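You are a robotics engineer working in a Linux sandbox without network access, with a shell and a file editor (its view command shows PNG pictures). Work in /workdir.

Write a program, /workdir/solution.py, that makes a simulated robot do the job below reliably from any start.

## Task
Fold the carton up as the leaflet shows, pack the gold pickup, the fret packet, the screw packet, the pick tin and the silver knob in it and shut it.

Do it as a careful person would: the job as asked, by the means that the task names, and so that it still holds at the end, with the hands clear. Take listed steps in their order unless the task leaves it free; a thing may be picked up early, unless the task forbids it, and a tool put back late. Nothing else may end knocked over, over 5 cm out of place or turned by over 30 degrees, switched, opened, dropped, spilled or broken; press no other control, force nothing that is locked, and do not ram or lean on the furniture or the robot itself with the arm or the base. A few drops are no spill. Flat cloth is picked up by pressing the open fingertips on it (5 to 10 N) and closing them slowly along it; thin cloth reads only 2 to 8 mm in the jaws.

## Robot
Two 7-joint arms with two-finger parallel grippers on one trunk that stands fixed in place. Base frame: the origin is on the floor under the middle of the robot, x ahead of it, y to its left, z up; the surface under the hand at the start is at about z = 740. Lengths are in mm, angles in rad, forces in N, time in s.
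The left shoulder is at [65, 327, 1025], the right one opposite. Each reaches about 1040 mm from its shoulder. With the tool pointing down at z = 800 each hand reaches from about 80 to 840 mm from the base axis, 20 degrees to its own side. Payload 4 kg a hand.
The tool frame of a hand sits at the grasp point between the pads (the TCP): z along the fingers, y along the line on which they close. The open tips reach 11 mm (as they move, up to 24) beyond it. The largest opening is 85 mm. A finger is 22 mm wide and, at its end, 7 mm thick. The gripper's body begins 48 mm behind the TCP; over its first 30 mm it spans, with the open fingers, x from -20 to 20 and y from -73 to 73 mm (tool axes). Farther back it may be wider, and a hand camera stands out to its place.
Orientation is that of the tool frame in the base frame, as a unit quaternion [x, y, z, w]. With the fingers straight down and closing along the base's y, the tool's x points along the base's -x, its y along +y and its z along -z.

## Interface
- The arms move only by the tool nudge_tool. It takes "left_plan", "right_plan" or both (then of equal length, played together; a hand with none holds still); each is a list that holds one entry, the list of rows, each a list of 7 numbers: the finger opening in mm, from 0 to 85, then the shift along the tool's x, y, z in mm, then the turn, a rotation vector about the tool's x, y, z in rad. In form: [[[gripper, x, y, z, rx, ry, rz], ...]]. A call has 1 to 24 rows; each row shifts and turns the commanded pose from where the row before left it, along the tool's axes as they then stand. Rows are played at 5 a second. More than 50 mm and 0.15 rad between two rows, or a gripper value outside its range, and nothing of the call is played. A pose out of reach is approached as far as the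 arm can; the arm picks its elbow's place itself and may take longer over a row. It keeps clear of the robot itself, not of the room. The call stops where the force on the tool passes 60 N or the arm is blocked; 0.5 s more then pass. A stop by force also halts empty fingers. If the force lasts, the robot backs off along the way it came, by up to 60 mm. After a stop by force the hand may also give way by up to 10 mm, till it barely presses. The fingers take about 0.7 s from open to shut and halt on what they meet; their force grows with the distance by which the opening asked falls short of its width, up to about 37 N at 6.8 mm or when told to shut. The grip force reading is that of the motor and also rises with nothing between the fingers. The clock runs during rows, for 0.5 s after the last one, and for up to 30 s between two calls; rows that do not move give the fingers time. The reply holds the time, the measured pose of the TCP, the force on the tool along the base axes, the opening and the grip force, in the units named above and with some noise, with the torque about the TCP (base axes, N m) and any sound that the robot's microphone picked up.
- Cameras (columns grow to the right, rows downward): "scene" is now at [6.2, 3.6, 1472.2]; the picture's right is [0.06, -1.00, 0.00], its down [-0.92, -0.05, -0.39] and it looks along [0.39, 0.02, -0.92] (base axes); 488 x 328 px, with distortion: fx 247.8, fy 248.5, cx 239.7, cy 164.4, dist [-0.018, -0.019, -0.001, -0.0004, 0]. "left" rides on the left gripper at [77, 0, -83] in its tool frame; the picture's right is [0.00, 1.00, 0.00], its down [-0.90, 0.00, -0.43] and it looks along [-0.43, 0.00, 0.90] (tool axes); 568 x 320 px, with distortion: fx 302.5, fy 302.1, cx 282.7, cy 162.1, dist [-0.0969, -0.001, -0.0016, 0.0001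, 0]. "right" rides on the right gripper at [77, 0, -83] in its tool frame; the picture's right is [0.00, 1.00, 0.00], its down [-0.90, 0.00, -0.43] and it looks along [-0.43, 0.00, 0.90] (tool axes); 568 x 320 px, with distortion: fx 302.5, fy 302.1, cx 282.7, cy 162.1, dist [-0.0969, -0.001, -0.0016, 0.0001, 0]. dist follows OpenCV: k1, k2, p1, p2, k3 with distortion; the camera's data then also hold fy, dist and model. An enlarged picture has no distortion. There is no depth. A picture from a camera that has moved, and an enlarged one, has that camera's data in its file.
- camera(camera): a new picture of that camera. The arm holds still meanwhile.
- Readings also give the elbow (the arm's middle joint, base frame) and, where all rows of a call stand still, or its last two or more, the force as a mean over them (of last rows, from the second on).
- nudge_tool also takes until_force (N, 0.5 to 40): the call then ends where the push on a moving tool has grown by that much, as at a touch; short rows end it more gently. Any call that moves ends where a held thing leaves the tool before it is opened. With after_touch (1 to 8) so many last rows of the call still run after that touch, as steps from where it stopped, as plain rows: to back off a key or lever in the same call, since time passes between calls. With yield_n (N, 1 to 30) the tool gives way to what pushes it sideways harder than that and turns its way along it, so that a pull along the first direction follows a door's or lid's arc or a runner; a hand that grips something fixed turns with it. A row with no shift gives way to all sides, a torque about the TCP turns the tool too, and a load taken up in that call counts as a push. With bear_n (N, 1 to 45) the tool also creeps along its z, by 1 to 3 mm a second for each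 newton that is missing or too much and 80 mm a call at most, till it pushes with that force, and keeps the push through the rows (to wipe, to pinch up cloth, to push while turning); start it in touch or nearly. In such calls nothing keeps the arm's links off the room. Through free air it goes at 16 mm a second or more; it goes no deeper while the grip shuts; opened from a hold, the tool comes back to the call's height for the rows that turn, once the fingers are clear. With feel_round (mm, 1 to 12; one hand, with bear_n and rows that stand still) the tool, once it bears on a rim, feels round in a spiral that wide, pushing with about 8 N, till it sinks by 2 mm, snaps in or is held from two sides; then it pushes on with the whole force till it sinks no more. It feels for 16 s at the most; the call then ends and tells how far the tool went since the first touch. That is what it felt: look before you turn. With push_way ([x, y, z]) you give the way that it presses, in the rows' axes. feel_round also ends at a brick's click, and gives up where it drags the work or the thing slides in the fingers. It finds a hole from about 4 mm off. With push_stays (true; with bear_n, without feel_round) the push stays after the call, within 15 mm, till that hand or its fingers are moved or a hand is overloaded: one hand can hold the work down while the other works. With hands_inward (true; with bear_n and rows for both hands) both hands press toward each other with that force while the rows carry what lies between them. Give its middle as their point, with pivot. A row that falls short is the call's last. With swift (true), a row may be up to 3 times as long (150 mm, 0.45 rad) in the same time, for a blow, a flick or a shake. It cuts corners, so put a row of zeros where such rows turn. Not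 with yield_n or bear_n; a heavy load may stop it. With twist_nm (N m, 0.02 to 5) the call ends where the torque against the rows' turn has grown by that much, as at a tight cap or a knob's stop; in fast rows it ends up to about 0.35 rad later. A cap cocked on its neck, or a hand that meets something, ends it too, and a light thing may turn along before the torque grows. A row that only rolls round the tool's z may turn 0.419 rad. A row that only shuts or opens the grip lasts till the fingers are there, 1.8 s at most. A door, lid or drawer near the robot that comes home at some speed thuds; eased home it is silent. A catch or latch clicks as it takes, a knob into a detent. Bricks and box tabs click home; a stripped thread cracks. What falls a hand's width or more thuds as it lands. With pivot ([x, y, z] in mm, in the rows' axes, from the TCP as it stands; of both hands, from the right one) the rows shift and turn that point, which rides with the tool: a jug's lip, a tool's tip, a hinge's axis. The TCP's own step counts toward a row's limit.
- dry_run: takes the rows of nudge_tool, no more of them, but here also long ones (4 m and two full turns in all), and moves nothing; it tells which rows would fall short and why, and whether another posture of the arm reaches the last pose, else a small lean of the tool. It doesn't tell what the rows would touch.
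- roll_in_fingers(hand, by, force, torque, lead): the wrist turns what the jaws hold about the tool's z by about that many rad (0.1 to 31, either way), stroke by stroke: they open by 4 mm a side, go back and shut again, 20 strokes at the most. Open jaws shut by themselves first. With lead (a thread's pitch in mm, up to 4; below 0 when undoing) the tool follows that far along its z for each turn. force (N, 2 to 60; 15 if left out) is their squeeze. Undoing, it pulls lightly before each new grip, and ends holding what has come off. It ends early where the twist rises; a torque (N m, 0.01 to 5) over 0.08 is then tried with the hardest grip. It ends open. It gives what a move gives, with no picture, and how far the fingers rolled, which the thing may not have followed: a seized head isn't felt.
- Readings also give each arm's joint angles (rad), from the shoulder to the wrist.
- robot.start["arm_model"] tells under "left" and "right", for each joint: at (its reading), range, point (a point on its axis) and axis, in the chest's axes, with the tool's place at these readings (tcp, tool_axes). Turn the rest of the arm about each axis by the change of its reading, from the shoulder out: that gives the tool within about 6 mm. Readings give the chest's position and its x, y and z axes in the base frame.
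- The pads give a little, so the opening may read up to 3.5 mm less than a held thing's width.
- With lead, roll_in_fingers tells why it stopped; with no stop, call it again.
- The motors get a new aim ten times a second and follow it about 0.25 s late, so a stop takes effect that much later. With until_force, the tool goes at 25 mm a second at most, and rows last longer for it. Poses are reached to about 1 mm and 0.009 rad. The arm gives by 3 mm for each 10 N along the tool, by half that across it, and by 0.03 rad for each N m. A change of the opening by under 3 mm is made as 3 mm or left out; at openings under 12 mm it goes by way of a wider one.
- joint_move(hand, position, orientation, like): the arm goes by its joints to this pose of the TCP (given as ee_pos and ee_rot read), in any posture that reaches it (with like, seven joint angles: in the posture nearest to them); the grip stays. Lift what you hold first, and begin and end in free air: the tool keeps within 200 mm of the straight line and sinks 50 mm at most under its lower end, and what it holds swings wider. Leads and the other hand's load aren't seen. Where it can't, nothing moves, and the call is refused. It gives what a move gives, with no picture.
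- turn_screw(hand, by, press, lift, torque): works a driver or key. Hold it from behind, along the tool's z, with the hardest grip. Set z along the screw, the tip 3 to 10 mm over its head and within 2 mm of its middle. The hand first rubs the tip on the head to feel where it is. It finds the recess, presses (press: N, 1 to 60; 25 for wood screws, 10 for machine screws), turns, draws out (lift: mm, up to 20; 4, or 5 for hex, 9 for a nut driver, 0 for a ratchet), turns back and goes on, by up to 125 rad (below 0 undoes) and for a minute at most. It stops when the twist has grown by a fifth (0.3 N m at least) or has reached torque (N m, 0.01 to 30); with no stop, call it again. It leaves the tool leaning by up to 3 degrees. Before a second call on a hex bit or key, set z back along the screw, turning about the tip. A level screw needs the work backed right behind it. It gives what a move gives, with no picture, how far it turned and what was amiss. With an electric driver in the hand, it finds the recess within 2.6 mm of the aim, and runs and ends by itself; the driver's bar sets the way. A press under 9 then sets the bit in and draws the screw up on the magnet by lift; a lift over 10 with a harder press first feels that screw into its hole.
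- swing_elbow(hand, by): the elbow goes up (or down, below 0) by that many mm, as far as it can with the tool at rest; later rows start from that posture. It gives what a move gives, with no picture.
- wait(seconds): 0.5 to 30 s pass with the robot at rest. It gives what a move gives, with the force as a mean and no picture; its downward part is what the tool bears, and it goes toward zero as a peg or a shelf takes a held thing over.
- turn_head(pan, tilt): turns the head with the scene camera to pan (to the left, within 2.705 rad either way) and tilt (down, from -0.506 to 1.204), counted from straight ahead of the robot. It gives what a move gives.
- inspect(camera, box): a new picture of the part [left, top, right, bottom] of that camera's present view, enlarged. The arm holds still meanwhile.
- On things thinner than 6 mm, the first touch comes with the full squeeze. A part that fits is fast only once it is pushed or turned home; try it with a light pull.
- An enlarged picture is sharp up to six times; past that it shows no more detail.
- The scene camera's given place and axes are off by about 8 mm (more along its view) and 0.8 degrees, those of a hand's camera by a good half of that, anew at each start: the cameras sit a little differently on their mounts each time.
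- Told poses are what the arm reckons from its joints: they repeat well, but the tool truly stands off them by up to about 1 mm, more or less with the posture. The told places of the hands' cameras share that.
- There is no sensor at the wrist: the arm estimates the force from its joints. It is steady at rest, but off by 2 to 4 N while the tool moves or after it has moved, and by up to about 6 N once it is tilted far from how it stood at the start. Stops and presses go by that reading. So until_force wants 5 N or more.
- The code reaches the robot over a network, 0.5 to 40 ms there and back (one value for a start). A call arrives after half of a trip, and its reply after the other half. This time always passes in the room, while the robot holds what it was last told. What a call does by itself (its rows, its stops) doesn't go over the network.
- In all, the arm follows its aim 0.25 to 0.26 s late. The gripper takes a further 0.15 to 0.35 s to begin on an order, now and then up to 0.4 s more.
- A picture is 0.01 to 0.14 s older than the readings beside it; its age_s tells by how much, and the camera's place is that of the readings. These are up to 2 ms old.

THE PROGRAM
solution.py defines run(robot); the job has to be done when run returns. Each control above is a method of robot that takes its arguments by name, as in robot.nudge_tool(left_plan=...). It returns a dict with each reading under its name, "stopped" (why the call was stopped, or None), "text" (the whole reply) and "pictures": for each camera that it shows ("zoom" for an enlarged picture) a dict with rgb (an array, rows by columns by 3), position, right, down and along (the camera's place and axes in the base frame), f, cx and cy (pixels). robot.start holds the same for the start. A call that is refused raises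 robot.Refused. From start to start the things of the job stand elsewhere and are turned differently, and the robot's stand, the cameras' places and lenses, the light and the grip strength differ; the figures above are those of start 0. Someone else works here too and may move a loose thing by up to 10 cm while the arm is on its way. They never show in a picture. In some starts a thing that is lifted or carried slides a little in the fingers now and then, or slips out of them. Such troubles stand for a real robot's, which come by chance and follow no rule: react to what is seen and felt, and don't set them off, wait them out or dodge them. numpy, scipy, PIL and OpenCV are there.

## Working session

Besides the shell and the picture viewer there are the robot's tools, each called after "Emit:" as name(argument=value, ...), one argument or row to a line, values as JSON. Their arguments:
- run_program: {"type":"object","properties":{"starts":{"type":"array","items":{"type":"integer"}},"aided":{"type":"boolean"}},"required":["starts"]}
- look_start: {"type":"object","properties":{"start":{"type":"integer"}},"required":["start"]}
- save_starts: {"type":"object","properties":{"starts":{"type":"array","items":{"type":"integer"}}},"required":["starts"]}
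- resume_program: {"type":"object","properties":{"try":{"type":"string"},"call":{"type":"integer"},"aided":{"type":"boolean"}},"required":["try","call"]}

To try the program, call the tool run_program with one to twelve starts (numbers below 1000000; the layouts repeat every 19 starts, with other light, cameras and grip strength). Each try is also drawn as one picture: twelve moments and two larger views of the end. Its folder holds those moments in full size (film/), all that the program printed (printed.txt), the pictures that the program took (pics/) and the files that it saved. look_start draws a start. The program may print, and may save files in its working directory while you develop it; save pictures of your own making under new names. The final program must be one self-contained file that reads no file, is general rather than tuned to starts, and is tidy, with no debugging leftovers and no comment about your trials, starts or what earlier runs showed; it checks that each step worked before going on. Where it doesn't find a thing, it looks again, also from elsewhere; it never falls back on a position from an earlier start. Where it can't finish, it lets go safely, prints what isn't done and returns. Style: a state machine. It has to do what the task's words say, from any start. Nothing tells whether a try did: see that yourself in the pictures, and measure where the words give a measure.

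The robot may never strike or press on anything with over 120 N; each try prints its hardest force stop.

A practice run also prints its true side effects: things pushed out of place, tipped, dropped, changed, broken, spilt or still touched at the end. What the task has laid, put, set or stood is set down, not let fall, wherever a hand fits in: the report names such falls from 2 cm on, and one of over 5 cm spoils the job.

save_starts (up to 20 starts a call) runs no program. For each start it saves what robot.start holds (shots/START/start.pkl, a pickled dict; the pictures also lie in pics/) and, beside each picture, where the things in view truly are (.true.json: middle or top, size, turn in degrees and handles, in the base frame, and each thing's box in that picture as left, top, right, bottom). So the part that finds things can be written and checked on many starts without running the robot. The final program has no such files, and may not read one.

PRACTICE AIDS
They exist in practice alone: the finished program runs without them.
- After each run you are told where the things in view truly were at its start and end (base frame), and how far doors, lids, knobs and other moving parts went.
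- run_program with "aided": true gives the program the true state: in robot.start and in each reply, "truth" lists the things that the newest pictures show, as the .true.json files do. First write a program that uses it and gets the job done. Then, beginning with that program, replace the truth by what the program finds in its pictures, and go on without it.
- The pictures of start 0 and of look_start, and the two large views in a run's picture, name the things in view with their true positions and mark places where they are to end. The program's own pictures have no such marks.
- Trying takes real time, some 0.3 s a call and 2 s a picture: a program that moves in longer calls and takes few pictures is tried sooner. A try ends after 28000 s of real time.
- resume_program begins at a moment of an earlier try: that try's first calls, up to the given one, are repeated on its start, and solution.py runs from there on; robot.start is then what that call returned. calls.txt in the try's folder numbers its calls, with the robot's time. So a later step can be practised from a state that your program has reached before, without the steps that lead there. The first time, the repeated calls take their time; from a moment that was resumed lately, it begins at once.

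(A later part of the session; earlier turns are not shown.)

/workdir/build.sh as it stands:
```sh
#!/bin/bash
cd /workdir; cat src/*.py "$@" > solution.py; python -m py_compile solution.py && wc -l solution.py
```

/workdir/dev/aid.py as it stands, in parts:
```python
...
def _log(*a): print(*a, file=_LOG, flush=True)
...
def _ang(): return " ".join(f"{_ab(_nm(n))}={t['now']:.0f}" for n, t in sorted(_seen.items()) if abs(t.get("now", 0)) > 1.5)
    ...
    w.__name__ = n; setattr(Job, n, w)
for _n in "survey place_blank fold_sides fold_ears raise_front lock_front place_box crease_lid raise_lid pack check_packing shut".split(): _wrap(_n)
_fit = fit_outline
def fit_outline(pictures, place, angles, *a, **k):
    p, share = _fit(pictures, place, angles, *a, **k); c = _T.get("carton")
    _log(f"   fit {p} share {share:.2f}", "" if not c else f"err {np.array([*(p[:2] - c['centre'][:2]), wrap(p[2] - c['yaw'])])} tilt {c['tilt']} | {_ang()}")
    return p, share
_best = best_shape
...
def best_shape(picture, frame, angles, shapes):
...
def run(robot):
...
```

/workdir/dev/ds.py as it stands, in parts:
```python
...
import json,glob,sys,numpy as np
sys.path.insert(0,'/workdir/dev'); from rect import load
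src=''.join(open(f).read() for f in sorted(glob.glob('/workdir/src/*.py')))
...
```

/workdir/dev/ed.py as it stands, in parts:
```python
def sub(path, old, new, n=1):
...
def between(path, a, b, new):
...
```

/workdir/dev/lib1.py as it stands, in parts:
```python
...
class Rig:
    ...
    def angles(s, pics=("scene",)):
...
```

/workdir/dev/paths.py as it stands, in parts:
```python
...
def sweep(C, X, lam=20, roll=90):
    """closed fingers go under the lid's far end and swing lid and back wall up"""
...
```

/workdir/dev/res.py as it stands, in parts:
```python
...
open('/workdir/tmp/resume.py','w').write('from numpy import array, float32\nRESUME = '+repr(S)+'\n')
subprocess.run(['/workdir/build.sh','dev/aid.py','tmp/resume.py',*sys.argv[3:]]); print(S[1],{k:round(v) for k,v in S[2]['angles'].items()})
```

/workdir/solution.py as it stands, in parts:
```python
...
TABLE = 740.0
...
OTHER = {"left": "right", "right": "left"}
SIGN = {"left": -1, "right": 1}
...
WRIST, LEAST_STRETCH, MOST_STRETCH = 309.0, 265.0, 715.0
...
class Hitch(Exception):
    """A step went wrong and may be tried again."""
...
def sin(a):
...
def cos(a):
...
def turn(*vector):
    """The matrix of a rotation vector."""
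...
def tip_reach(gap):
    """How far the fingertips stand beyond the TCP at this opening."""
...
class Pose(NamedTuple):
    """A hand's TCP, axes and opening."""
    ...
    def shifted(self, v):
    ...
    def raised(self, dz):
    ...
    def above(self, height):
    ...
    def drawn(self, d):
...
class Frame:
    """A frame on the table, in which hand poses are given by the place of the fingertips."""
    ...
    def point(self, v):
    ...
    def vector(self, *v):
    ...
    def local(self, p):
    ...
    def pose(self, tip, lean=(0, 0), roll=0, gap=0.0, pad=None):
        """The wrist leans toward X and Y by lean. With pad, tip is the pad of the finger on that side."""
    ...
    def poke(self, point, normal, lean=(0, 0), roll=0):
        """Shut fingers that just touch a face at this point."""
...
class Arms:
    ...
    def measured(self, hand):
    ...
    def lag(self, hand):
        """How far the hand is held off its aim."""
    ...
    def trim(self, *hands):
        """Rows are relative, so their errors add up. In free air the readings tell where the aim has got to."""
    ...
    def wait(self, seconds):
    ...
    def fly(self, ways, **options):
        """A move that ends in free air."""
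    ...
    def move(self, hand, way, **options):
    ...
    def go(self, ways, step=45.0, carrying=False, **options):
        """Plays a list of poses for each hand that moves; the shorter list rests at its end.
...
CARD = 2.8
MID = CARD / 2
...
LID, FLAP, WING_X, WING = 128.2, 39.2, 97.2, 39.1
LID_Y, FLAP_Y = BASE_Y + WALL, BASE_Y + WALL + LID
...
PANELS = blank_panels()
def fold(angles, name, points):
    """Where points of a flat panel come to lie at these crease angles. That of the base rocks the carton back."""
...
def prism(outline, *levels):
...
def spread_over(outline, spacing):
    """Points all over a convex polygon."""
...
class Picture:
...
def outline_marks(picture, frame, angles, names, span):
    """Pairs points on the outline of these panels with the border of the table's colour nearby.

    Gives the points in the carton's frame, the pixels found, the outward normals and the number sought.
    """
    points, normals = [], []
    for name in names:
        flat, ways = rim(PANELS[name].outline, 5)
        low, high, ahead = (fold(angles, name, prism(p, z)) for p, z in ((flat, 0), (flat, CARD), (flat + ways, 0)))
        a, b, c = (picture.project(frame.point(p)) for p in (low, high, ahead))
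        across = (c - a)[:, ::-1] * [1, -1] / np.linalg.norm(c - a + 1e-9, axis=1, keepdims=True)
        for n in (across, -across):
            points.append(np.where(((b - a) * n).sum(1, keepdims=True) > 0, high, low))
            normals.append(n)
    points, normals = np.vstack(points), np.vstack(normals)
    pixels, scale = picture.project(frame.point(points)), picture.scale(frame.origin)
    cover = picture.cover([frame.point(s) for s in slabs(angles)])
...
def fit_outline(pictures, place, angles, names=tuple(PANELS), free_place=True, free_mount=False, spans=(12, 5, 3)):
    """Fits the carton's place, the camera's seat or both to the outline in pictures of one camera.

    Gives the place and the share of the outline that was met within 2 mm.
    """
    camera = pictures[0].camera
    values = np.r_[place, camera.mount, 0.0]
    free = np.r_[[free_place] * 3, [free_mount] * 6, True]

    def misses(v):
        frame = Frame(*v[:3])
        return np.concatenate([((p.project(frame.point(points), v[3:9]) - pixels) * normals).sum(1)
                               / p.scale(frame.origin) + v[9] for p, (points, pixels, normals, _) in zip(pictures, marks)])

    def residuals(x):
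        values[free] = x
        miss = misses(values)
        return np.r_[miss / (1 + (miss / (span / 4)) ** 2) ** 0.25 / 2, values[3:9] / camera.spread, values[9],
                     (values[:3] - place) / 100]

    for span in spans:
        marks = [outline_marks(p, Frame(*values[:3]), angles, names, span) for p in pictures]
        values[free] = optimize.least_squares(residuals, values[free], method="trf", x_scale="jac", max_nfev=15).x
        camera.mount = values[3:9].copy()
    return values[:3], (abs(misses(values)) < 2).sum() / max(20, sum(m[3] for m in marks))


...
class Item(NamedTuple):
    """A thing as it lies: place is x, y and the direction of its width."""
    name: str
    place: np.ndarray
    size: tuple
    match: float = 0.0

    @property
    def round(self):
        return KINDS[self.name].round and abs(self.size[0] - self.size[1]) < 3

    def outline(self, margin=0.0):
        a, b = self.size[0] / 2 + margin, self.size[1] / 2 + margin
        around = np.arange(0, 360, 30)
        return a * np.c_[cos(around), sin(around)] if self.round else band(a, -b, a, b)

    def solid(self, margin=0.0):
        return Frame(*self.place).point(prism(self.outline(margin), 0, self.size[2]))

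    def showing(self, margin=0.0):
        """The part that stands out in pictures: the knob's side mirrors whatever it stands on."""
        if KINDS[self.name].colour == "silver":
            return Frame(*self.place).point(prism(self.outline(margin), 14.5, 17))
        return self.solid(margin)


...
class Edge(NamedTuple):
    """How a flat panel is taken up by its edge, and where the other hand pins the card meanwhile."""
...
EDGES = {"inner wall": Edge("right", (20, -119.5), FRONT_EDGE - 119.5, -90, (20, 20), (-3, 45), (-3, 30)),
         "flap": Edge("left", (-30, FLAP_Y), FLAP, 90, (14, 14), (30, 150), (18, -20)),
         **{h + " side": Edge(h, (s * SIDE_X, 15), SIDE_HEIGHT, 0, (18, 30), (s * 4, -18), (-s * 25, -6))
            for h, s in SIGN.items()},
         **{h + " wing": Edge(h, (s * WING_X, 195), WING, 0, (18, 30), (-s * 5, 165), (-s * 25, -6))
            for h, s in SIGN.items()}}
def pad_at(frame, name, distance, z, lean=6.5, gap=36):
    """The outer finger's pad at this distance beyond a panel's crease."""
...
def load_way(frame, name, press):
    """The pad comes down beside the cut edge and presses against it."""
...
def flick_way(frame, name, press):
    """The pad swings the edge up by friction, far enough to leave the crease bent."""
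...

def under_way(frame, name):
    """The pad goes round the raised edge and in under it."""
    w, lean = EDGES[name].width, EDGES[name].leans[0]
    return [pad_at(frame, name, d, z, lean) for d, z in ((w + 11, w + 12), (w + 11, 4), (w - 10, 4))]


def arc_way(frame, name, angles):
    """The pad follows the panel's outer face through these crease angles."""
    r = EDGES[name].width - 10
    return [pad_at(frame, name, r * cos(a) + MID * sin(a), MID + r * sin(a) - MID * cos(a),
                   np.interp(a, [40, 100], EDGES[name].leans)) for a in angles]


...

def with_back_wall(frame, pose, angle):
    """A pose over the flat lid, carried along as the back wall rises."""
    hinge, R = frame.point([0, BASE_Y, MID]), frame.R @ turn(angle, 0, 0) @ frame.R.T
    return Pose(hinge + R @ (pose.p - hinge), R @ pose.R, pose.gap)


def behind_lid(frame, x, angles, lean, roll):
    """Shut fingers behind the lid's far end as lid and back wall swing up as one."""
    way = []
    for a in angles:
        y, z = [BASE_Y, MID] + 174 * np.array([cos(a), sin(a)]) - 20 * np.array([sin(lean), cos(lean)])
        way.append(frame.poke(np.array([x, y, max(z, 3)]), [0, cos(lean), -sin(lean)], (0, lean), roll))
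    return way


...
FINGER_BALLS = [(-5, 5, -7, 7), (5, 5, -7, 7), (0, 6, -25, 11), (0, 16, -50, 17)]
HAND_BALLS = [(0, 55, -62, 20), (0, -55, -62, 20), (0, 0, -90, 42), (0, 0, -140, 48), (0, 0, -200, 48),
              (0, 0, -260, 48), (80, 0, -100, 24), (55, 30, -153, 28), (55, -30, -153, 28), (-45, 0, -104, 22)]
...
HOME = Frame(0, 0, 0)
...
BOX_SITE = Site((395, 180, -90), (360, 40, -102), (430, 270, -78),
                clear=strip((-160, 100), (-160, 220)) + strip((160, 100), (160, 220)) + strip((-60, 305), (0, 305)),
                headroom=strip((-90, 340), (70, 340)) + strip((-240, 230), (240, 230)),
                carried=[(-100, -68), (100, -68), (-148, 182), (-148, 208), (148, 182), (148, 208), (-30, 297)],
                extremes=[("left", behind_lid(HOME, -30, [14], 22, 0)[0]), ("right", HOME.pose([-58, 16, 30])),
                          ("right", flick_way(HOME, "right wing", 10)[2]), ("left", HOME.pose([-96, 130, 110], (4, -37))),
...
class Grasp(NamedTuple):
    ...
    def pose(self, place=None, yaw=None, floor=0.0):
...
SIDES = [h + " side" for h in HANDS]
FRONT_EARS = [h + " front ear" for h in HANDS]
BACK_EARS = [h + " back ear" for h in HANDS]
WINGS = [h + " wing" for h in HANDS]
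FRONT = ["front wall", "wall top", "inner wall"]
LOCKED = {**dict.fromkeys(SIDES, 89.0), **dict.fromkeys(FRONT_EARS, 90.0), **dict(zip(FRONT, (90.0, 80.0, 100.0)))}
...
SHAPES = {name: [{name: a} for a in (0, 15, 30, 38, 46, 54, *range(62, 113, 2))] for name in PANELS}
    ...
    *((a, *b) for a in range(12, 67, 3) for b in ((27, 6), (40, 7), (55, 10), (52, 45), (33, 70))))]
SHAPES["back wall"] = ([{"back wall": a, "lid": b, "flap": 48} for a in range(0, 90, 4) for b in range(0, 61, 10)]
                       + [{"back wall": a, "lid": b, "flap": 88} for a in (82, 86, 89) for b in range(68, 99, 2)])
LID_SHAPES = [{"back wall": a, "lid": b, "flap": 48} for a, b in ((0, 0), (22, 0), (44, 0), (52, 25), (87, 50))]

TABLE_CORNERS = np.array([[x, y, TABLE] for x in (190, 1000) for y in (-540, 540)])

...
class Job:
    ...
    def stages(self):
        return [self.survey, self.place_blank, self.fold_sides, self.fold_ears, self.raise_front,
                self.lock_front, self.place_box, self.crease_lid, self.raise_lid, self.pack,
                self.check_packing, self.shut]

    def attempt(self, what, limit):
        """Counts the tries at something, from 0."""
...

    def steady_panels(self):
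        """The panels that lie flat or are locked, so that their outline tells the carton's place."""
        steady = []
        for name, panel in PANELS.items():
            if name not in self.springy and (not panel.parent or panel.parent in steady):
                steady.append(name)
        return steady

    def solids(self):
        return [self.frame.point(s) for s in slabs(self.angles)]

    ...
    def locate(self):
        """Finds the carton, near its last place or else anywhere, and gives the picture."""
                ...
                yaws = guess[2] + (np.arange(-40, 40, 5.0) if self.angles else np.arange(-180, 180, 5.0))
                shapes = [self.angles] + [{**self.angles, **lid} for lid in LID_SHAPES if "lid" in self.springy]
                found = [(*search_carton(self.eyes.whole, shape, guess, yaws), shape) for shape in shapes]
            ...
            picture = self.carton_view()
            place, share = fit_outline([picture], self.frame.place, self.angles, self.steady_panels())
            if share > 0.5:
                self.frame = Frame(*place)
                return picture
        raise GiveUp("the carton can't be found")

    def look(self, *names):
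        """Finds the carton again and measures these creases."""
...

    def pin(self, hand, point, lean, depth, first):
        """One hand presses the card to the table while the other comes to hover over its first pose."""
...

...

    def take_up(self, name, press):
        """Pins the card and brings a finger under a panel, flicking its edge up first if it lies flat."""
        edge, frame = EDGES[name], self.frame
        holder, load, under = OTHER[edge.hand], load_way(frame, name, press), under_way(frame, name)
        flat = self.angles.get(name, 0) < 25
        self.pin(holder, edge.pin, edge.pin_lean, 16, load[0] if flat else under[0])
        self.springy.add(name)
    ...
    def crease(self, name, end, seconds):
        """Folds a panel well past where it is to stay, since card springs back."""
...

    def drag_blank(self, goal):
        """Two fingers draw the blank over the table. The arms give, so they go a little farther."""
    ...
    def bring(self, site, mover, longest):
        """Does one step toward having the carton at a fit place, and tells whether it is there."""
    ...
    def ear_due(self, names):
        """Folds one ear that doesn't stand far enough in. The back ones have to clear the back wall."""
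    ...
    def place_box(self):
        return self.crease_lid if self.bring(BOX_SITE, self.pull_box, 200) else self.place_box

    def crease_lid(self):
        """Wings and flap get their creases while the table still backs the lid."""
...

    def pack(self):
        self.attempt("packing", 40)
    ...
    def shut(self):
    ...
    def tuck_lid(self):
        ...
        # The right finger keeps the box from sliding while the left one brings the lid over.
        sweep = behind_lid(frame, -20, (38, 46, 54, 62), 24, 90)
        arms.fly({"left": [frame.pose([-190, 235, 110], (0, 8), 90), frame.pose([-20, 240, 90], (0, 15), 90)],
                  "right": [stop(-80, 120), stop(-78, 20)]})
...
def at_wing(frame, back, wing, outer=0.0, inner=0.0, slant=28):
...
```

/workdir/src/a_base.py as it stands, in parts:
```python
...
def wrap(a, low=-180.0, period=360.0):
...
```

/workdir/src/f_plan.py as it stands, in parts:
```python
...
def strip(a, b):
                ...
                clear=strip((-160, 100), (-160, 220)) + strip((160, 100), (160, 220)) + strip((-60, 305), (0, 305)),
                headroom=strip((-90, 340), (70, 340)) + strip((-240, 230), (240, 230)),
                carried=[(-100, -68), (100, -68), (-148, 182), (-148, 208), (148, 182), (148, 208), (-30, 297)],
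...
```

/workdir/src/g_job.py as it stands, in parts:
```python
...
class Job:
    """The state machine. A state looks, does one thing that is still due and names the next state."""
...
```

```bash
cd /workdir; cat runs/$(ls runs|tail -1)/log.txt; python dev/mont.py last '*zoom' 4 0.8
```

```text
   trim 149 right [-2.4  1.2 -1.2]
   post 149 [-74  43 -90 110  45  76 150] [ 69  23  42 100 -17  63 159] 
   fit [387.3 219.8 -88.8] share 1.00 err [-0.7 -0.2  0.2] tilt 0 |  | 
   pin 152 right (5, 165) [-2.9 -4.2 16.9] [ 38  61  -7  67 -18  33 155] [ 351. -109. 1233.]
   peek 161 rolled BW=50 LW=112 L=-3 | b~50 391 221 741 -89.0 l: F[-5  0 -1] g3 r: F[ 2  0 17] g0
   post 165 [-74  43 -90 110  45  76 150] [ 51  20  17 100  -7  61 149] 
   fit [388.1 215.6 -88.2] share 1.00 err [ 0.1 -0.4 -0.2] tilt 0 | LW=57 | 
   peek 167 rest LW=57 |  388 216 741 -88.0
front wall:[ -0.5 -69.1   2. ] tilt 0
== next 167
   peek 170 pinched BW=41 LW=60 | b~41 387 216 741 -89.0 l: F[-3  0  0] g3
   peek 172 rocked BW=36 LW=60 L=-2 | b~36 401 217 781 -90.0 l: F[-1 -2  9] g3
   > 174 _mv2:1886 < withdraw:1210 < rock:1934 < _main:1936 left hand out of reach, approached as far as the arm can: row 3 (row 3: joint 6 at its end (1 is at the shoulder); short by 20.0 mm and 0.0 rad)
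   joints 174 _mv2:1886 < withdraw:1210 < rock:1934 < _main:1936 left [-20.  75. -32.  20.   5. 117.   9.]
   > 175 _mv2:1886 < withdraw:1210 < rock:1934 < _main:1936 left hand out of reach, approached as far as the arm can: row 1 (row 1: joint 6 at its end (1 is at the shoulder); short by 9.0 mm and 0.0 rad)
   joints 175 _mv2:1886 < withdraw:1210 < rock:1934 < _main:1936 left [-20.  73. -28.  21.   1. 118.   9.]
   > 176 _mv2:1886 < withdraw:1210 < rock:1934 < _main:1936 left hand out of reach, approached as far as the arm can: row 1 (row 1: joint 6 at its end (1 is at the shoulder); short by 21.0 mm and 0.0 rad)
   joints 176 _mv2:1886 < withdraw:1210 < rock:1934 < _main:1936 left [-21.  71. -34.  22.   6. 117.   6.]
   > 177 _mv2:1886 < withdraw:1210 < rock:1934 < _main:1936 left hand out of reach, approached as far as the arm can: row 1 (row 1: joint 6 at its end (1 is at the shoulder); short by 16.0 mm and 0.017 rad)
   joints 177 _mv2:1886 < withdraw:1210 < rock:1934 < _main:1936 left [-20.  70. -29.  22.   1. 117.   8.]
   > 178 _mv2:1886 < withdraw:1210 < rock:1934 < _main:1936 left hand out of reach, approached as far as the arm can: row 1 (row 1: joint 6 at its end (1 is at the shoulder); short by 13.0 mm and 0.017 rad)
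   joints 178 _mv2:1886 < withdraw:1210 < rock:1934 < _main:1936 left [-20.  70. -29.  22.   1. 118.   8.]
   > 179 _mv2:1886 < withdraw:1210 < rock:1934 < _main:1936 left hand out of reach, approached as far as the arm can: row 1 (row 1: joint 6 at its end (1 is at the shoulder); short by 10.0 mm and 0.017 rad)
   joints 179 _mv2:1886 < withdraw:1210 < rock:1934 < _main:1936 left [-21.  70. -30.  23.   1. 117.   8.]
   joints 180 _mv2:1886 < withdraw:1210 < rock:1934 < _main:1936 left [-23.  70. -45.  22.  14. 118.   3.]
   > 181 fly:196 < park:1232 < _pk:1872 < rock:1934 < _main:1936 left hand out of reach, approached as far as the arm can: row 1 (row 1: joint 6 at its end (1 is at the shoulder); short by 14.0 mm and 0.017 rad)
   joints 181 fly:196 < park:1232 < _pk:1872 < rock:1934 < _main:1936 left [-23.  70. -45.  22.  14. 118.   3.]
   > 182 fly:196 < park:1232 < _pk:1872 < rock:1934 < _main:1936 left hand out of reach, approached as far as the arm can: row 1 (row 1: joint 6 at its end (1 is at the shoulder); short by 21.0 mm and 0.0 rad)
   joints 182 fly:196 < park:1232 < _pk:1872 < rock:1934 < _main:1936 left [-21.  67. -25.  23.  -2. 118.   9.]
   > 183 fly:196 < park:1232 < _pk:1872 < rock:1934 < _main:1936 left hand out of reach, approached as far as the arm can: row 2 (row 2: joint 6 at its end (1 is at the shoulder); short by 29.0 mm and 0.017 rad)
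   joints 183 fly:196 < park:1232 < _pk:1872 < rock:1934 < _main:1936 left [-24.  65. -25.  23.  -2. 117.  11.]
   > 184 fly:196 < park:1232 < _pk:1872 < rock:1934 < _main:1936 left hand out of reach, approached as far as the arm can: row 1 (row 1: joint 6 at its end (1 is at the shoulder); short by 16.0 mm and 0.07 rad)
   joints 184 fly:196 < park:1232 < _pk:1872 < rock:1934 < _main:1936 left [-25.  65. -25.  23.  -1. 118.  15.]
   post 185 [-73  33 -79 111  35  67 161] [ 51  20  17 100  -6  61 149] 
   peek 186 rest LW=57 |  401 216 781 -89.0
front wall:[ -0.7 -43.1  81. ] tilt 35
   peek 188 later LW=57 |  401 216 781 -89.0
front wall:[ -0.7 -43.1  81. ] tilt 35
   peek 189 end LW=57 |  401 216 781 -89.0
/workdir/runs/073_start125 9
```

View /workdir/tmp/m.png

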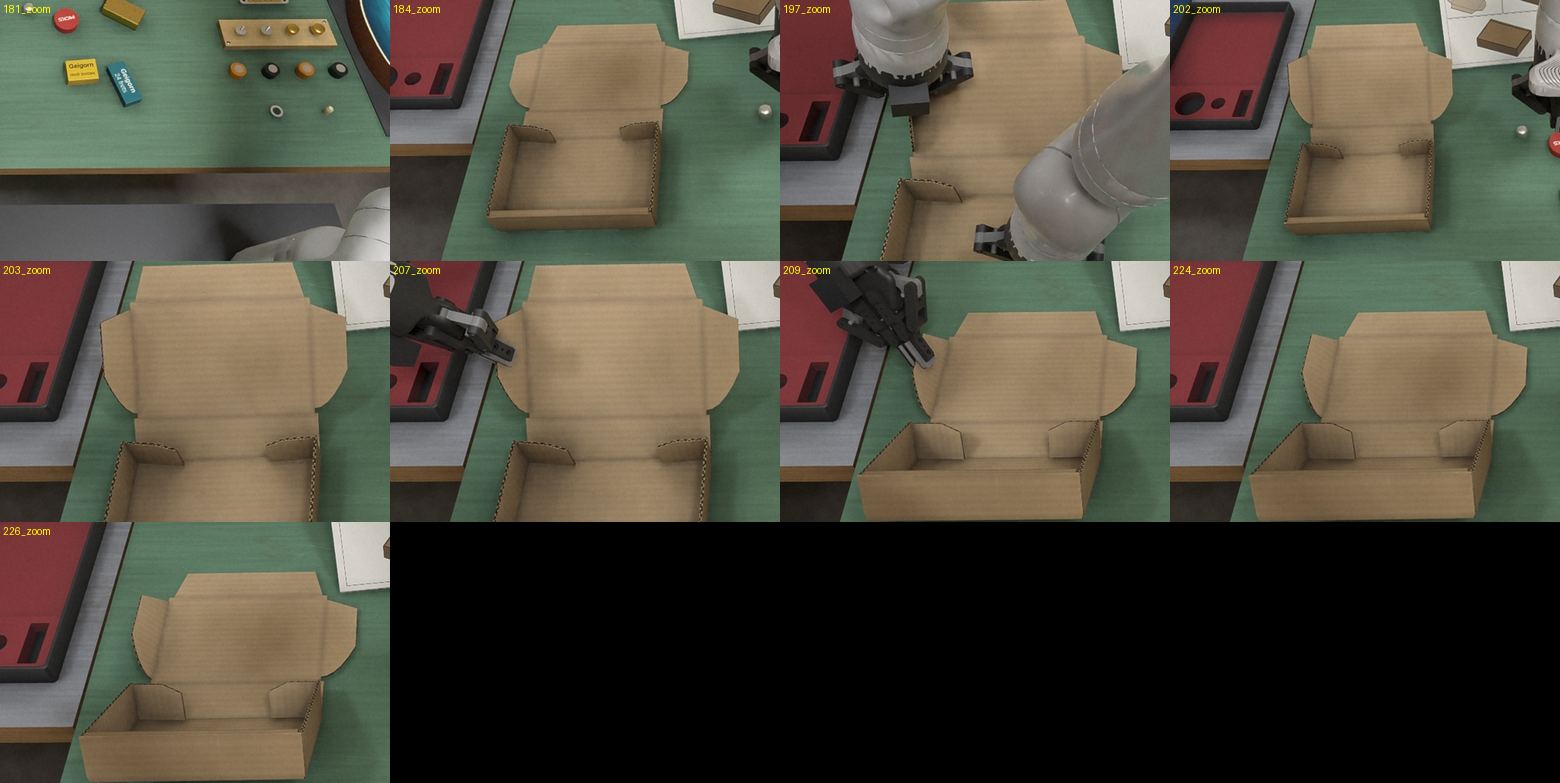

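```bash
cd /workdir; python - <<'E'
import sys; sys.path.insert(0,'/workdir/dev')
from ed import *
# ---- moves
between('E', 'def under_way(frame, name):', 'def arc_way(', '''def under_way(frame, name, angle=30):
    """The pad goes round the edge of a panel that stands at this angle, and in under it."""
    w, lean = EDGES[name].width, EDGES[name].leans[0]
    beyond = w * cos(max(angle, 30)) + 17
    return [pad_at(frame, name, d, z, lean) for d, z in ((beyond, w + 12), (beyond, 4), (min(beyond, w - 10), 4))]


''')
between('E', 'def with_back_wall(', 'def behind_lid(', '''def at_wing(frame, slope, wing, outer=0.0, inner=0.0, slant=28):
    """The jaws on the left wing, which serves as the handle of the lid at this slope.

    The two pads stand off the wing's faces by outer and inner, and the wrist leans toward the flap by slant.
    """
    flat = [-WING_X - 16, 186, MID + (inner - outer) / 2] + np.array([[0, 0, 0], [-cos(slant), sin(slant), 0], [0, 0, 1]])
    tip, behind, inside = fold({"back wall": slope, "left wing": wing}, "left wing", flat)
    y, z, gap = inside - tip, tip - behind, outer + inner
    return Pose(frame.point(tip - z * tip_reach(gap)), frame.R @ np.c_[np.cross(y, z), y, z], gap)


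''')
sub('E', '''"flap": Edge("left", (-30, FLAP_Y), FLAP, 90, (14, 14), (30, 150), (18, -20)),''', '''"flap": Edge("left", (-30, FLAP_Y), FLAP, 90, (14, 14), (35, 160), (28, -4)),''')
sub('E', '''Edge(h, (s * WING_X, 195), WING, 0, (18, 30), (-s * 5, 165), (-s * 25, -6))''', '''Edge(h, (s * WING_X, 195), WING, 90 - 90 * s, (18, 30), (-s * 5, 165), (-s * 25, -4))''')
# ---- vision
sub('C', '''    Gives the place and the share of the outline that was met within 2 mm.''', '''    Gives the place and the share of the outline that was met within about 2 mm.''')
sub('C', '''(abs(misses(values)) < 2).sum() / max''', '''np.clip(1.25 - abs(misses(values)) / 2.5, 0, 1).sum() / max''')
# ---- plan
sub('F', '''extremes=[("left", behind_lid(HOME, -30, [14], 22, 0)[0]), ("right", HOME.pose([-58, 16, 30])),''', '''extremes=[("left", at_wing(HOME, 0, 90)), ("left", at_wing(HOME, 0, 55)), ("right", HOME.pose([-58, 16, 30])),''')
# ---- job
between('G', 'SHAPES["back wall"] = (', 'TABLE_CORNERS', '''SHAPES["back wall"] = ([{"back wall": a, "lid": b} for a in range(0, 90, 4) for b in range(0, 61, 10)]
                       + [{"back wall": a, "lid": b} for a in (82, 86, 89) for b in range(68, 99, 2)])

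# The ways in which the carton may rest once the back wall has been raised: on its base, or rocked onto its lid.
STANCES = [{"base": a, "back wall": b, "lid": c}
           for a, b, c in ((0, 0, 0), (0, 20, 0), (0, 40, 0), (0, 52, 25), (0, 87, 50), (37, 37, 0))]
TILTS = [{"base": a, "back wall": a, "lid": 0} for a in np.arange(26, 50, 1.5)]

''')
sub('G', '''self.lock_front, self.place_box, self.crease_lid, self.raise_lid, self.pack,
                self.check_packing, self.shut]''', '''self.lock_front, self.place_box, self.raise_back_wall, self.crease_lid, self.stand_up,
                self.pack, self.check_packing, self.shut]''')
between('G', '    def steady_panels(self):', '    def solids(self):', '''    @property
    def rocked(self):
        return self.angles.get("base", 0) > 0

    def loose(self, name):
        """Whether a panel's angle has to be measured. The table keeps the lid of a rocked carton flat."""
        return name in self.springy and not (self.rocked and name in ("back wall", "lid"))

    def steady_panels(self):
        """The panels that lie flat or are locked, so that their outline tells the carton's place."""
        steady = []
        for name, panel in PANELS.items():
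            if not self.loose(name) and (not panel.parent or panel.parent in steady):
                steady.append(name)
        return steady

''')
sub('G', '''[{**self.angles, **lid} for lid in LID_SHAPES if "lid" in self.springy]''', '''[{**self.angles, **stance} for stance in STANCES if "lid" in self.springy]''')
sub('G', '''            place, share = fit_outline([picture], self.frame.place, self.angles, self.steady_panels())
            if share > 0.5:
                self.frame = Frame(*place)
                return picture''', '''            shapes = [{**self.angles, **tilt} for tilt in (TILTS if self.rocked else [{}])]
            fits = [(*fit_outline([picture], self.frame.place, shape, self.steady_panels()), shape) for shape in shapes]
            place, share, shape = max(fits, key=lambda option: option[1])
            if share > 0.5:
                self.frame, self.angles = Frame(*place), shape
                return picture''')
sub('G', '''        for name in names:
            if name in self.springy:
                self.angles.update(best_shape(picture, self.frame, self.angles, SHAPES[name]))''', '''        for name in filter(self.loose, names):
            self.angles.update(best_shape(picture, self.frame, self.angles, SHAPES[name]))''')
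between('G', '    def pin(self, hand, point', '    def take_up(', '''    def pin_way(self, point, lean, depth):
        return [self.frame.poke(np.array([*point, CARD + z]), [0, 0, 1], lean)
                for z in (75, 12, *np.linspace(5, -depth, 5), -depth)]

    def pin(self, hand, point, lean, depth, first):
        """One hand presses the card to the table while the other comes to hover over its first pose."""
        def wide(h, pose):
            inward = max(0.0, 120 - SIGN[h] * self.frame.local(pose.p)[0])
            return pose.above(125).shifted(self.frame.vector(SIGN[h] * inward, 0, 0))

        down = self.pin_way(point, lean, depth)
        self.pinning = hand
        self.arms.go({hand: [wide(hand, down[0])] + down, OTHER[hand]: [wide(OTHER[hand], first), first.above(100)]})
        self.arms.trim(OTHER[hand])
        if self.arms.lag(hand)[2] > depth + 8:
            raise Hitch("the pinning finger stands on something")

''')
sub('G', '''        edge, frame = EDGES[name], self.frame
        holder, load, under = OTHER[edge.hand], load_way(frame, name, press), under_way(frame, name)
        flat = self.angles.get(name, 0) < 25
''', '''        edge, frame, angle = EDGES[name], self.frame, self.angles.get(name, 0)
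        holder, load, under = OTHER[edge.hand], load_way(frame, name, press), under_way(frame, name, angle)
        flat = angle < 25
''')
sub('G', '''    def drag_blank(self, goal):''', '''    def pinch_wing(self, slope, wing):
        self.clamping = "left"
        self.arms.move("left", [at_wing(self.frame, slope, wing)] * 5)
        if not 1.2 < self.arms.gap("left") < 8:
            raise Hitch("the jaws missed the left wing")

    def beside_wing(self):
        return self.frame.pose([-160, 190, 190], roll=150, gap=14)

    def release_wing(self, slope, wing):
        free = at_wing(self.frame, slope, wing, 7, 7)
        self.arms.fly({"left": [free] * 4 + [free.drawn(45), self.beside_wing()]})
        self.clamping = None

    def rock(self):
        """Rocks the carton about its back crease, from its base onto its lid or the other way."""
        self.attempt("rocking the carton", 12)
        back, wing = self.angles["back wall"], max(55, self.angles["left wing"])
        start, end = (0, back + 2) if self.rocked else (back, 0)
        wide = at_wing(self.frame, start, wing, 20, 20)
        self.arms.fly({"left": [self.beside_wing(), wide.drawn(55), wide.drawn(55)]})
        self.arms.move("left", [wide], step=25)
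        self.pinch_wing(start, wing)
        self.arms.move("left", [at_wing(self.frame, slope, wing) for slope in np.linspace(start, end, 12)])
        self.angles["base"] = 0 if self.rocked else back
        self.release_wing(end, wing)

    def drag_blank(self, goal):''')
sub('G', '''return self.crease_lid if self.bring(BOX_SITE''', '''return self.raise_back_wall if self.bring(BOX_SITE''')
between('G', '    def crease_lid(self):', '    def pack(self):', '''    def raise_back_wall(self):
        """The left hand swings lid and back wall up as one while the right finger holds the base down."""
        self.look(*BACK_EARS, "back wall", "left wing")
        frame, arms, back = self.frame, self.arms, self.angles.get("back wall", 0)
        if back > 33:
            return self.crease_lid
        if back < 8 and self.ear_due(BACK_EARS):
            return self.raise_back_wall
        retry = self.attempt("raising the back wall", 6)
        self.take_up("left wing", (10, 12, 8)[retry % 3])
        arms.move("left", arc_way(frame, "left wing", [30, 45]) + [at_wing(frame, 0, 55, 0, 30, slant) for slant in (10, 28)])
        self.pinch_wing(0, 55)
        self.springy.update(("back wall", "lid"))
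        down = self.pin_way((35, -10), (20, -15), 14)
        arms.move("right", [arms.aim["right"].raised(20), arms.aim["right"].raised(100).shifted(frame.vector(40, 0, 0))])
        arms.go({"left": [at_wing(frame, back, 55)], "right": [down[0].raised(40)]})
        arms.move("right", down)
        # The wing is opened on the way, which keeps the wrist off the shoulder.
        arms.move("left", [at_wing(frame, slope, 55 - slope / 3) for slope in np.linspace(back, 91, 13)])
        arms.wait(25)
        arms.move("left", [at_wing(frame, slope, 55 - slope / 3) for slope in (82, 73, 64, 56, 48)]
                  + [at_wing(frame, 47, wing) for wing in (55, 70, 85, 100, 112, 112, 112, 95, 80, 62)])
        self.angles.update({"base": 0, "back wall": 42, "lid": 0, "left wing": 58})
        self.release_wing(45, 60)
        return self.raise_back_wall

    def crease_lid(self):
        """Wings and flap are folded with the carton rocked onto its lid, so that the table backs them."""
        self.look("back wall", *WINGS, "flap")
        wings = [name for name in WINGS if self.angles.get(name, 0) < 80]
        if not self.rocked:
            self.rock()
        elif wings:
            self.crease(wings[-1], 165, 12)
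        elif self.angles.get("flap", 0) < 25:
            # A flap that is only half folded springs against the front wall and so keeps the lid shut.
            self.crease("flap", 100, 0)
        else:
            return self.stand_up
        return self.crease_lid

    def stand_up(self):
        self.look("back wall")
        if not self.rocked:
            return self.pack
        self.rock()
        return self.stand_up

''')
sub('G', '''        sweep = behind_lid(frame, -20, (38, 46, 54, 62), 24, 90)
        arms.fly({"left": [frame.pose([-190, 235, 110], (0, 8), 90), frame.pose([-20, 240, 90], (0, 15), 90)],''', '''        sweep = behind_lid(frame, -20, np.linspace(np.clip(self.angles["back wall"] - 8, 20, 38), 62, 5), 24, 90)
        _, y, z = frame.local(sweep[0].drawn(-tip_reach(0)).p) + [0, 35, 0]
        arms.fly({"left": [frame.pose([-190, y, 110], (0, 8), 90), frame.pose([-20, y, z], (0, 15), 90)],''')
sub('dev/aid.py', 'place_box crease_lid raise_lid pack', 'place_box raise_back_wall crease_lid stand_up pack')
E
./build.sh; cat > tmp/c2.py <<'E'
import sys; sys.path.insert(0,'/workdir')
from solution import *
np.set_printoptions(precision=0,suppress=True)
A={**LOCKED,**dict.fromkeys(BACK_EARS,92)}
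F=HOME
def balls(pose):
    half, tip = pose.gap / 2, tip_reach(pose.gap)
    fingers = [(x, s * (half + y), tip + z, r) for s in (1, -1) for x, y, z, r in FINGER_BALLS]
    b=np.array(fingers+HAND_BALLS); return b[:,:3]@pose.R.T+pose.p, b[:,3]
def tree(a,names): return spatial.KDTree(np.vstack([F.point(fold(a,n,prism(spread_over(PANELS[n].outline,4),MID))) for n in names]))
def interp(way,n=6):
    out=[]
    for a,b in zip(way,way[1:]):
        r=Rotation.from_matrix(b.R@a.R.T).as_rotvec(True)
        out+=[Pose(a.p+u*(b.p-a.p),turn(*(u*r))@a.R,a.gap+u*(b.gap-a.gap)) for u in np.linspace(0,1,n)]
    return out
def gap(T,way):
    best=(1e9,)
    for i,p in enumerate(interp(way)):
        m,r=balls(p); d=T.query(m)[0]-r; best=min(best,(round(d.min()),i//6,int(d.argmin())))
    return best
def hh(w1,w2):
    best=1e9
    for p in w1:
        m,r=balls(p)
        for q in w2:
            n,s=balls(q); best=min(best,(np.linalg.norm(m[:,None]-n,axis=-1)-r[:,None]-s).min())
    return round(best)
box=["base"]+SIDES+FRONT+FRONT_EARS+BACK_EARS
def wide(h,pose):
    inward = max(0.0, 120 - SIGN[h] * F.local(pose.p)[0]); return pose.above(125).shifted(F.vector(SIGN[h] * inward, 0, 0))
near={"left":F.pose([-230,0,190]),"right":F.pose([290,0,190])}
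for t in (32,46):
    a={**A,"base":t,"back wall":t}; T=tree(a,box)
    for name in ("left wing","right wing","flap"):
        e=EDGES[name]; h=OTHER[e.hand]
        down=[F.poke(np.array([*e.pin,CARD+z]),[0,0,1],e.pin_lean) for z in (75,12,0)]
        up=down[-1].above(215)
        pin=[near[h],wide(h,down[0])]+down+[up,up.shifted([SIGN[h]*70,0,20]),near[h]]
        first=load_way(F,name,10)[0]; arc=arc_way(F,name,np.linspace(20,165 if name!="flap" else 100,10))
        work=[near[e.hand],wide(e.hand,first),first.above(100)]+load_way(F,name,10)+flick_way(F,name,10)+under_way(F,name)+arc
        print(t,name,"pin",gap(T,pin),"work",gap(T,work),"hands",hh(down[-1:],work))
for s,w in ((0,55),(0,58),(0,90),(91,55-91/3),(47,112)):
    p=at_wing(F,s,w); m,r=balls(p); print(s,w,F.local(p.drawn(WRIST).p), (m[:,2]-r-TABLE).min().round())
E
python tmp/c2.py; grep -h "route" runs/06[0-6]*/log.txt | awk '{print $2,$3,$4,$5}' | sort | uniq -c | sort -k2 | head -70
```

```text
1809 solution.py
32 left wing pin (45, 3, 14) work (82, 8, 17) hands 16
32 right wing pin (45, 3, 14) work (58, 8, 14) hands 16
32 flap pin (23, 3, 14) work (111, 26, 0) hands 32
46 left wing pin (34, 3, 14) work (78, 8, 17) hands 16
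46 right wing pin (34, 3, 14) work (49, 8, 14) hands 16
46 flap pin (8, 3, 14) work (102, 26, 0) hands 32
0 55 [-275.  343.  256.] 8.0
0 58 [-262.  343.  265.] 9.0
0 90 [-97. 343. 312.] 14.0
91 24.666666666666668 [-379.  -65.  273.] 110.0
47 112 [ 19.  45. 398.] 93.0
      1 [383.5 216.6 -89.5] 1
      1 [383.5 216.6 -89.5] 15
      1 [383.5 216.6 -89.5] 4
      1 [386.2 182.4 -89.1] 1
      1 [386.2 182.4 -89.1] 7
      3 [386.7 219.9 -89. ]
      1 [390. 221.1 -91.6] 1
      1 [390. 221.1 -91.6] 14
      1 [390. 221.1 -91.6] 5
      1 [391.7 170.5 -89.2] 1
      1 [391.7 170.5 -89.2] 9
      1 [392. 227.8 -89.1] 1
      1 [392. 227.8 -89.1] 13
      1 [392. 227.8 -89.1] 2
      1 [392. 227.8 -89.1] 3
      1 [392.3 191.6 -87.4] 1
      1 [392.3 191.6 -87.4] 10
      1 [392.7 171.8 -92.1] 1
      1 [392.7 171.8 -92.1] 10
      1 [393.3 216.6 -89.1] 1
      1 [393.3 216.6 -89.1] 13
      1 [393.3 216.6 -89.1] 8
      1 [397.1 184.6 -91.5] 1
      1 [397.1 184.6 -91.5] 10
      1 [397.1 184.6 -91.5] 16
      1 [397.5 183.1 -91.6] 1
      1 [397.5 183.1 -91.6] 10
      1 [397.5 183.1 -91.6] 16
      1 [399.2 175.1 -89.2] 1
      1 [399.2 175.1 -89.2] 10
      1 [399.5 170.3 -88.5] 1
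      1 [399.5 170.3 -88.5] 8
      1 [399.6 172.6 -88.4] 1
      1 [399.6 172.6 -88.4] 10
      1 [400.6 170.1 -88.6] 1
      1 [400.6 170.1 -88.6] 8
      1 [400.8 223.7 -88.9] 1
      1 [400.8 223.7 -88.9] 13
      1 [443.5 183.2 -88.7] 1
      2 [443.5 183.2 -88.7] 14
      1 [443.5 183.2 -88.7] 5
      1 [450.1 216.9 -77.1] 1
      1 [450.1 216.9 -77.1] 14
      1 [450.1 216.9 -77.1] 3
      1 [450.2 216.5 -77.1] 1
      1 [450.2 216.5 -77.1] 14
      1 [450.2 216.5 -77.1] 2
      1 [450.4 217.2 -77.7] 14
      1 [450.4 217.2 -77.7] 3
      1 [450.8 216.7 -77.1] 1
      1 [450.8 216.7 -77.1] 14
      1 [450.8 216.7 -77.1] 3
      1 [454.8 223.9 -77.2] 1
      1 [454.8 223.9 -77.2] 10
      1 [454.8 223.9 -77.2] 13
      3 [454.8 223.9 -77.2] 23
      1 [454.8 223.9 -77.2] 7
      1 [459.3 161.9 -88.8] 1
      1 [459.3 161.9 -88.8] 15
      1 [459.3 161.9 -88.8] 3
      1 [459.4 159.8 -88.6] 1
      1 [459.4 159.8 -88.6] 15
      1 [459.4 159.8 -88.6] 3
      1 [459.7 161.2 -88.8] 1
      1 [459.7 161.2 -88.8] 15
      1 [459.7 161.2 -88.8] 3
      1 [461.9 156.1 -91.8] 1
      1 [461.9 156.1 -91.8] 15
      1 [461.9 156.1 -91.8] 25
      1 [461.9 156.1 -91.8] 6
```

```bash
cd /workdir; python - <<'E'
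import sys; sys.path.insert(0,'/workdir/dev')
from ed import *
sub('F', 'headroom=strip((-90, 340), (70, 340))', 'headroom=strip((-160, 340), (70, 340))')
sub('dev/aid.py', '''    p, share = _fit(pictures, place, angles, *a, **k); c = _T.get("carton")
''', '''    p, share = _fit(pictures, place, angles, *a, **k); c = _T.get("carton")
    if angles.get("base"): return p, share
''')
open('/workdir/dev/aid.py','a').write('''
_loc = Job.locate
def _lc(self):
    t0 = _time.time(); p = _loc(self); c = _T.get("carton")
    if self.rocked:
        _, share = _fit([p], self.frame.place, self.angles, self.steady_panels())
        mid = self.frame.point(fold(self.angles, "base", np.array([[0, 0, MID]])))[0]
        _log(f"   rocked fit {self.frame.place} share {share:.2f} tilt {self.angles['base']} {_time.time() - t0:.0f}s", "" if not c else f"/{c['tilt']} err {mid - c['centre']} {wrap(self.frame.place[2] - c['yaw']):.1f} | {_ang()}")
    return p
Job.locate = _lc
''')
E
cat > tmp/x.py <<'E'
def _main(j, state): j.run(j.raise_back_wall)
E
python dev/res.py runs/064_start125 147 tmp/x.py
```

```text
1958 solution.py
crease_lid {'left side': 89, 'right side': 89, 'left back ear': 94, 'right back ear': 92, 'left front ear': 90, 'right front ear': 90, 'front wall': 90, 'wall top': 80, 'inner wall': 100}
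```

Emit:
resume_program(
  try="064_start125",
  call=147,
  aided=true,
)

```text
start 125: the program ran to its end; ended at 803 s after 197 calls; force stops 0; side effects: none; picture: runs/074_start125/film.png
truly, at the start (base frame, mm): carton middle [431.0, 157.0, 741.0], turned -57.0 degrees; gold pickup middle [485.0, -200.0, 751.0], turned 147.0 degrees; carton inside top [433.0, 158.0, 743.0], turned -57.0 degrees; fret packet middle [347.0, -183.0, 749.0], turned -162.0 degrees; screw packet middle [368.0, -115.0, 750.0], turned -85.0 degrees; pick tin middle [469.0, -96.0, 748.0], turned 103.0 degrees; silver knob middle [494.0, -30.0, 750.0], turned -160.0 degrees; carton lid middle [583.0, 255.0, 741.0], turned to -0.0 degrees (shut 90.0, open 0.0); carton back wall middle [509.0, 207.0, 741.0], turned to -0.0 degrees (shut 90.0, open 0.0); carton left lid wing middle [523.0, 353.0, 741.0], turned to 0.0 degrees (shut 90.0, open 0.0); carton left back ear middle [441.0, 312.0, 741.0], turned to 0.0 degrees (shut 90.0, open 0.0); carton lid flap middle [653.0, 300.0, 741.0], turned to 0.0 degrees (shut 90.0, open 0.0); thumbwheel post middle [440.0, -394.0, 760.0], turned -90.0 degrees; carton right lid wing middle [647.0, 160.0, 741.0], turned to 0.0 degrees (shut 90.0, open 0.0); carton right back ear middle [576.0, 102.0, 741.0], turned to 0.0 degrees (shut 90.0, open 0.0); amber volume knob middle [370.0, -375.0, 748.0], turned -90.0 degrees
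truly, at the end (base frame, mm): carton middle [379.0, 174.0, 741.0], turned -81.0 degrees; carton inside top [381.0, 175.0, 743.0], turned -81.0 degrees; screw packet middle [364.0, 115.0, 753.0], turned 10.0 degrees; carton left lid wing middle [368.0, 268.0, 771.0], turned to 97.8 degrees (shut 90.0, open 0.0); carton left side middle [362.0, 275.0, 765.0], turned to 89.1 degrees (shut 90.0, open 0.0); carton left back ear middle [432.0, 259.0, 765.0], turned to 89.4 degrees (shut 90.0, open 0.0); carton right side middle [396.0, 74.0, 765.0], turned to 89.1 degrees (shut 90.0, open 0.0); carton right lid wing middle [399.0, 81.0, 771.0], turned to 94.4 degrees (shut 90.0, open 0.0); carton right front ear middle [326.0, 92.0, 765.0], turned to 89.6 degrees (shut 90.0, open 0.0); carton lid middle [386.0, 175.0, 789.0], turned to 92.3 degrees (shut 90.0, open 0.0); carton right back ear middle [456.0, 111.0, 765.0], turned to 89.6 degrees (shut 90.0, open 0.0); carton back wall middle [448.0, 186.0, 765.0], turned to 87.3 degrees (shut 90.0, open 0.0); carton wall top middle [314.0, 163.0, 789.0], turned to 85.4 degrees (shut 90.0, open 0.0); carton lid flap middle [322.0, 165.0, 770.0], turned to 87.2 degrees (shut 90.0, open 0.0); carton inner wall middle [318.0, 164.0, 766.0], turned to 93.7 degrees (shut 90.0, open 0.0); carton front wall middle [311.0, 163.0, 765.0], turned to 89.4 degrees (shut 90.0, open 0.0)
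truly, parts that move: carton lid turns from 90 (shut) to 0 (open) degrees: -0 at the start, -3.9 to 92.3 on the way, 92.3 at the end; carton back wall turns from 90 (shut) to 0 (open) degrees: -0 at the start, -0.1 to 90.7 on the way, 87.3 at the end; carton left lid wing turns from 90 (shut) to 0 (open) degrees: 0 at the start, 0 to 163.7 on the way, 97.8 at the end; carton left back ear turns from 90 (shut) to 0 (open) degrees: 0 at the start, 0 to 96 on the way, 89.4 at the end; carton lid flap turns from 90 (shut) to 0 (open) degrees: 0 at the start, 0 to 106.6 on the way, 87.2 at the end; carton right lid wing turns from 90 (shut) to 0 (open) degrees: 0 at the start, 0 to 157.9 on the way, 94.4 at the end; carton right back ear turns from 90 (shut) to 0 (open) degrees: 0 at the start, 0 to 94.6 on the way, 89.6 at the end; carton left side turns from 90 (shut) to 0 (open) degrees: 89.2 at the start, 89 to 89.2 on the way, 89.1 at the end
826s BW=87 LBE=89 LW=98 LS=89 L=92 RBE=90 RW=94 RS=89 WT=85 {'rocking the carton': 1, 'creasing the flap': 2}
```

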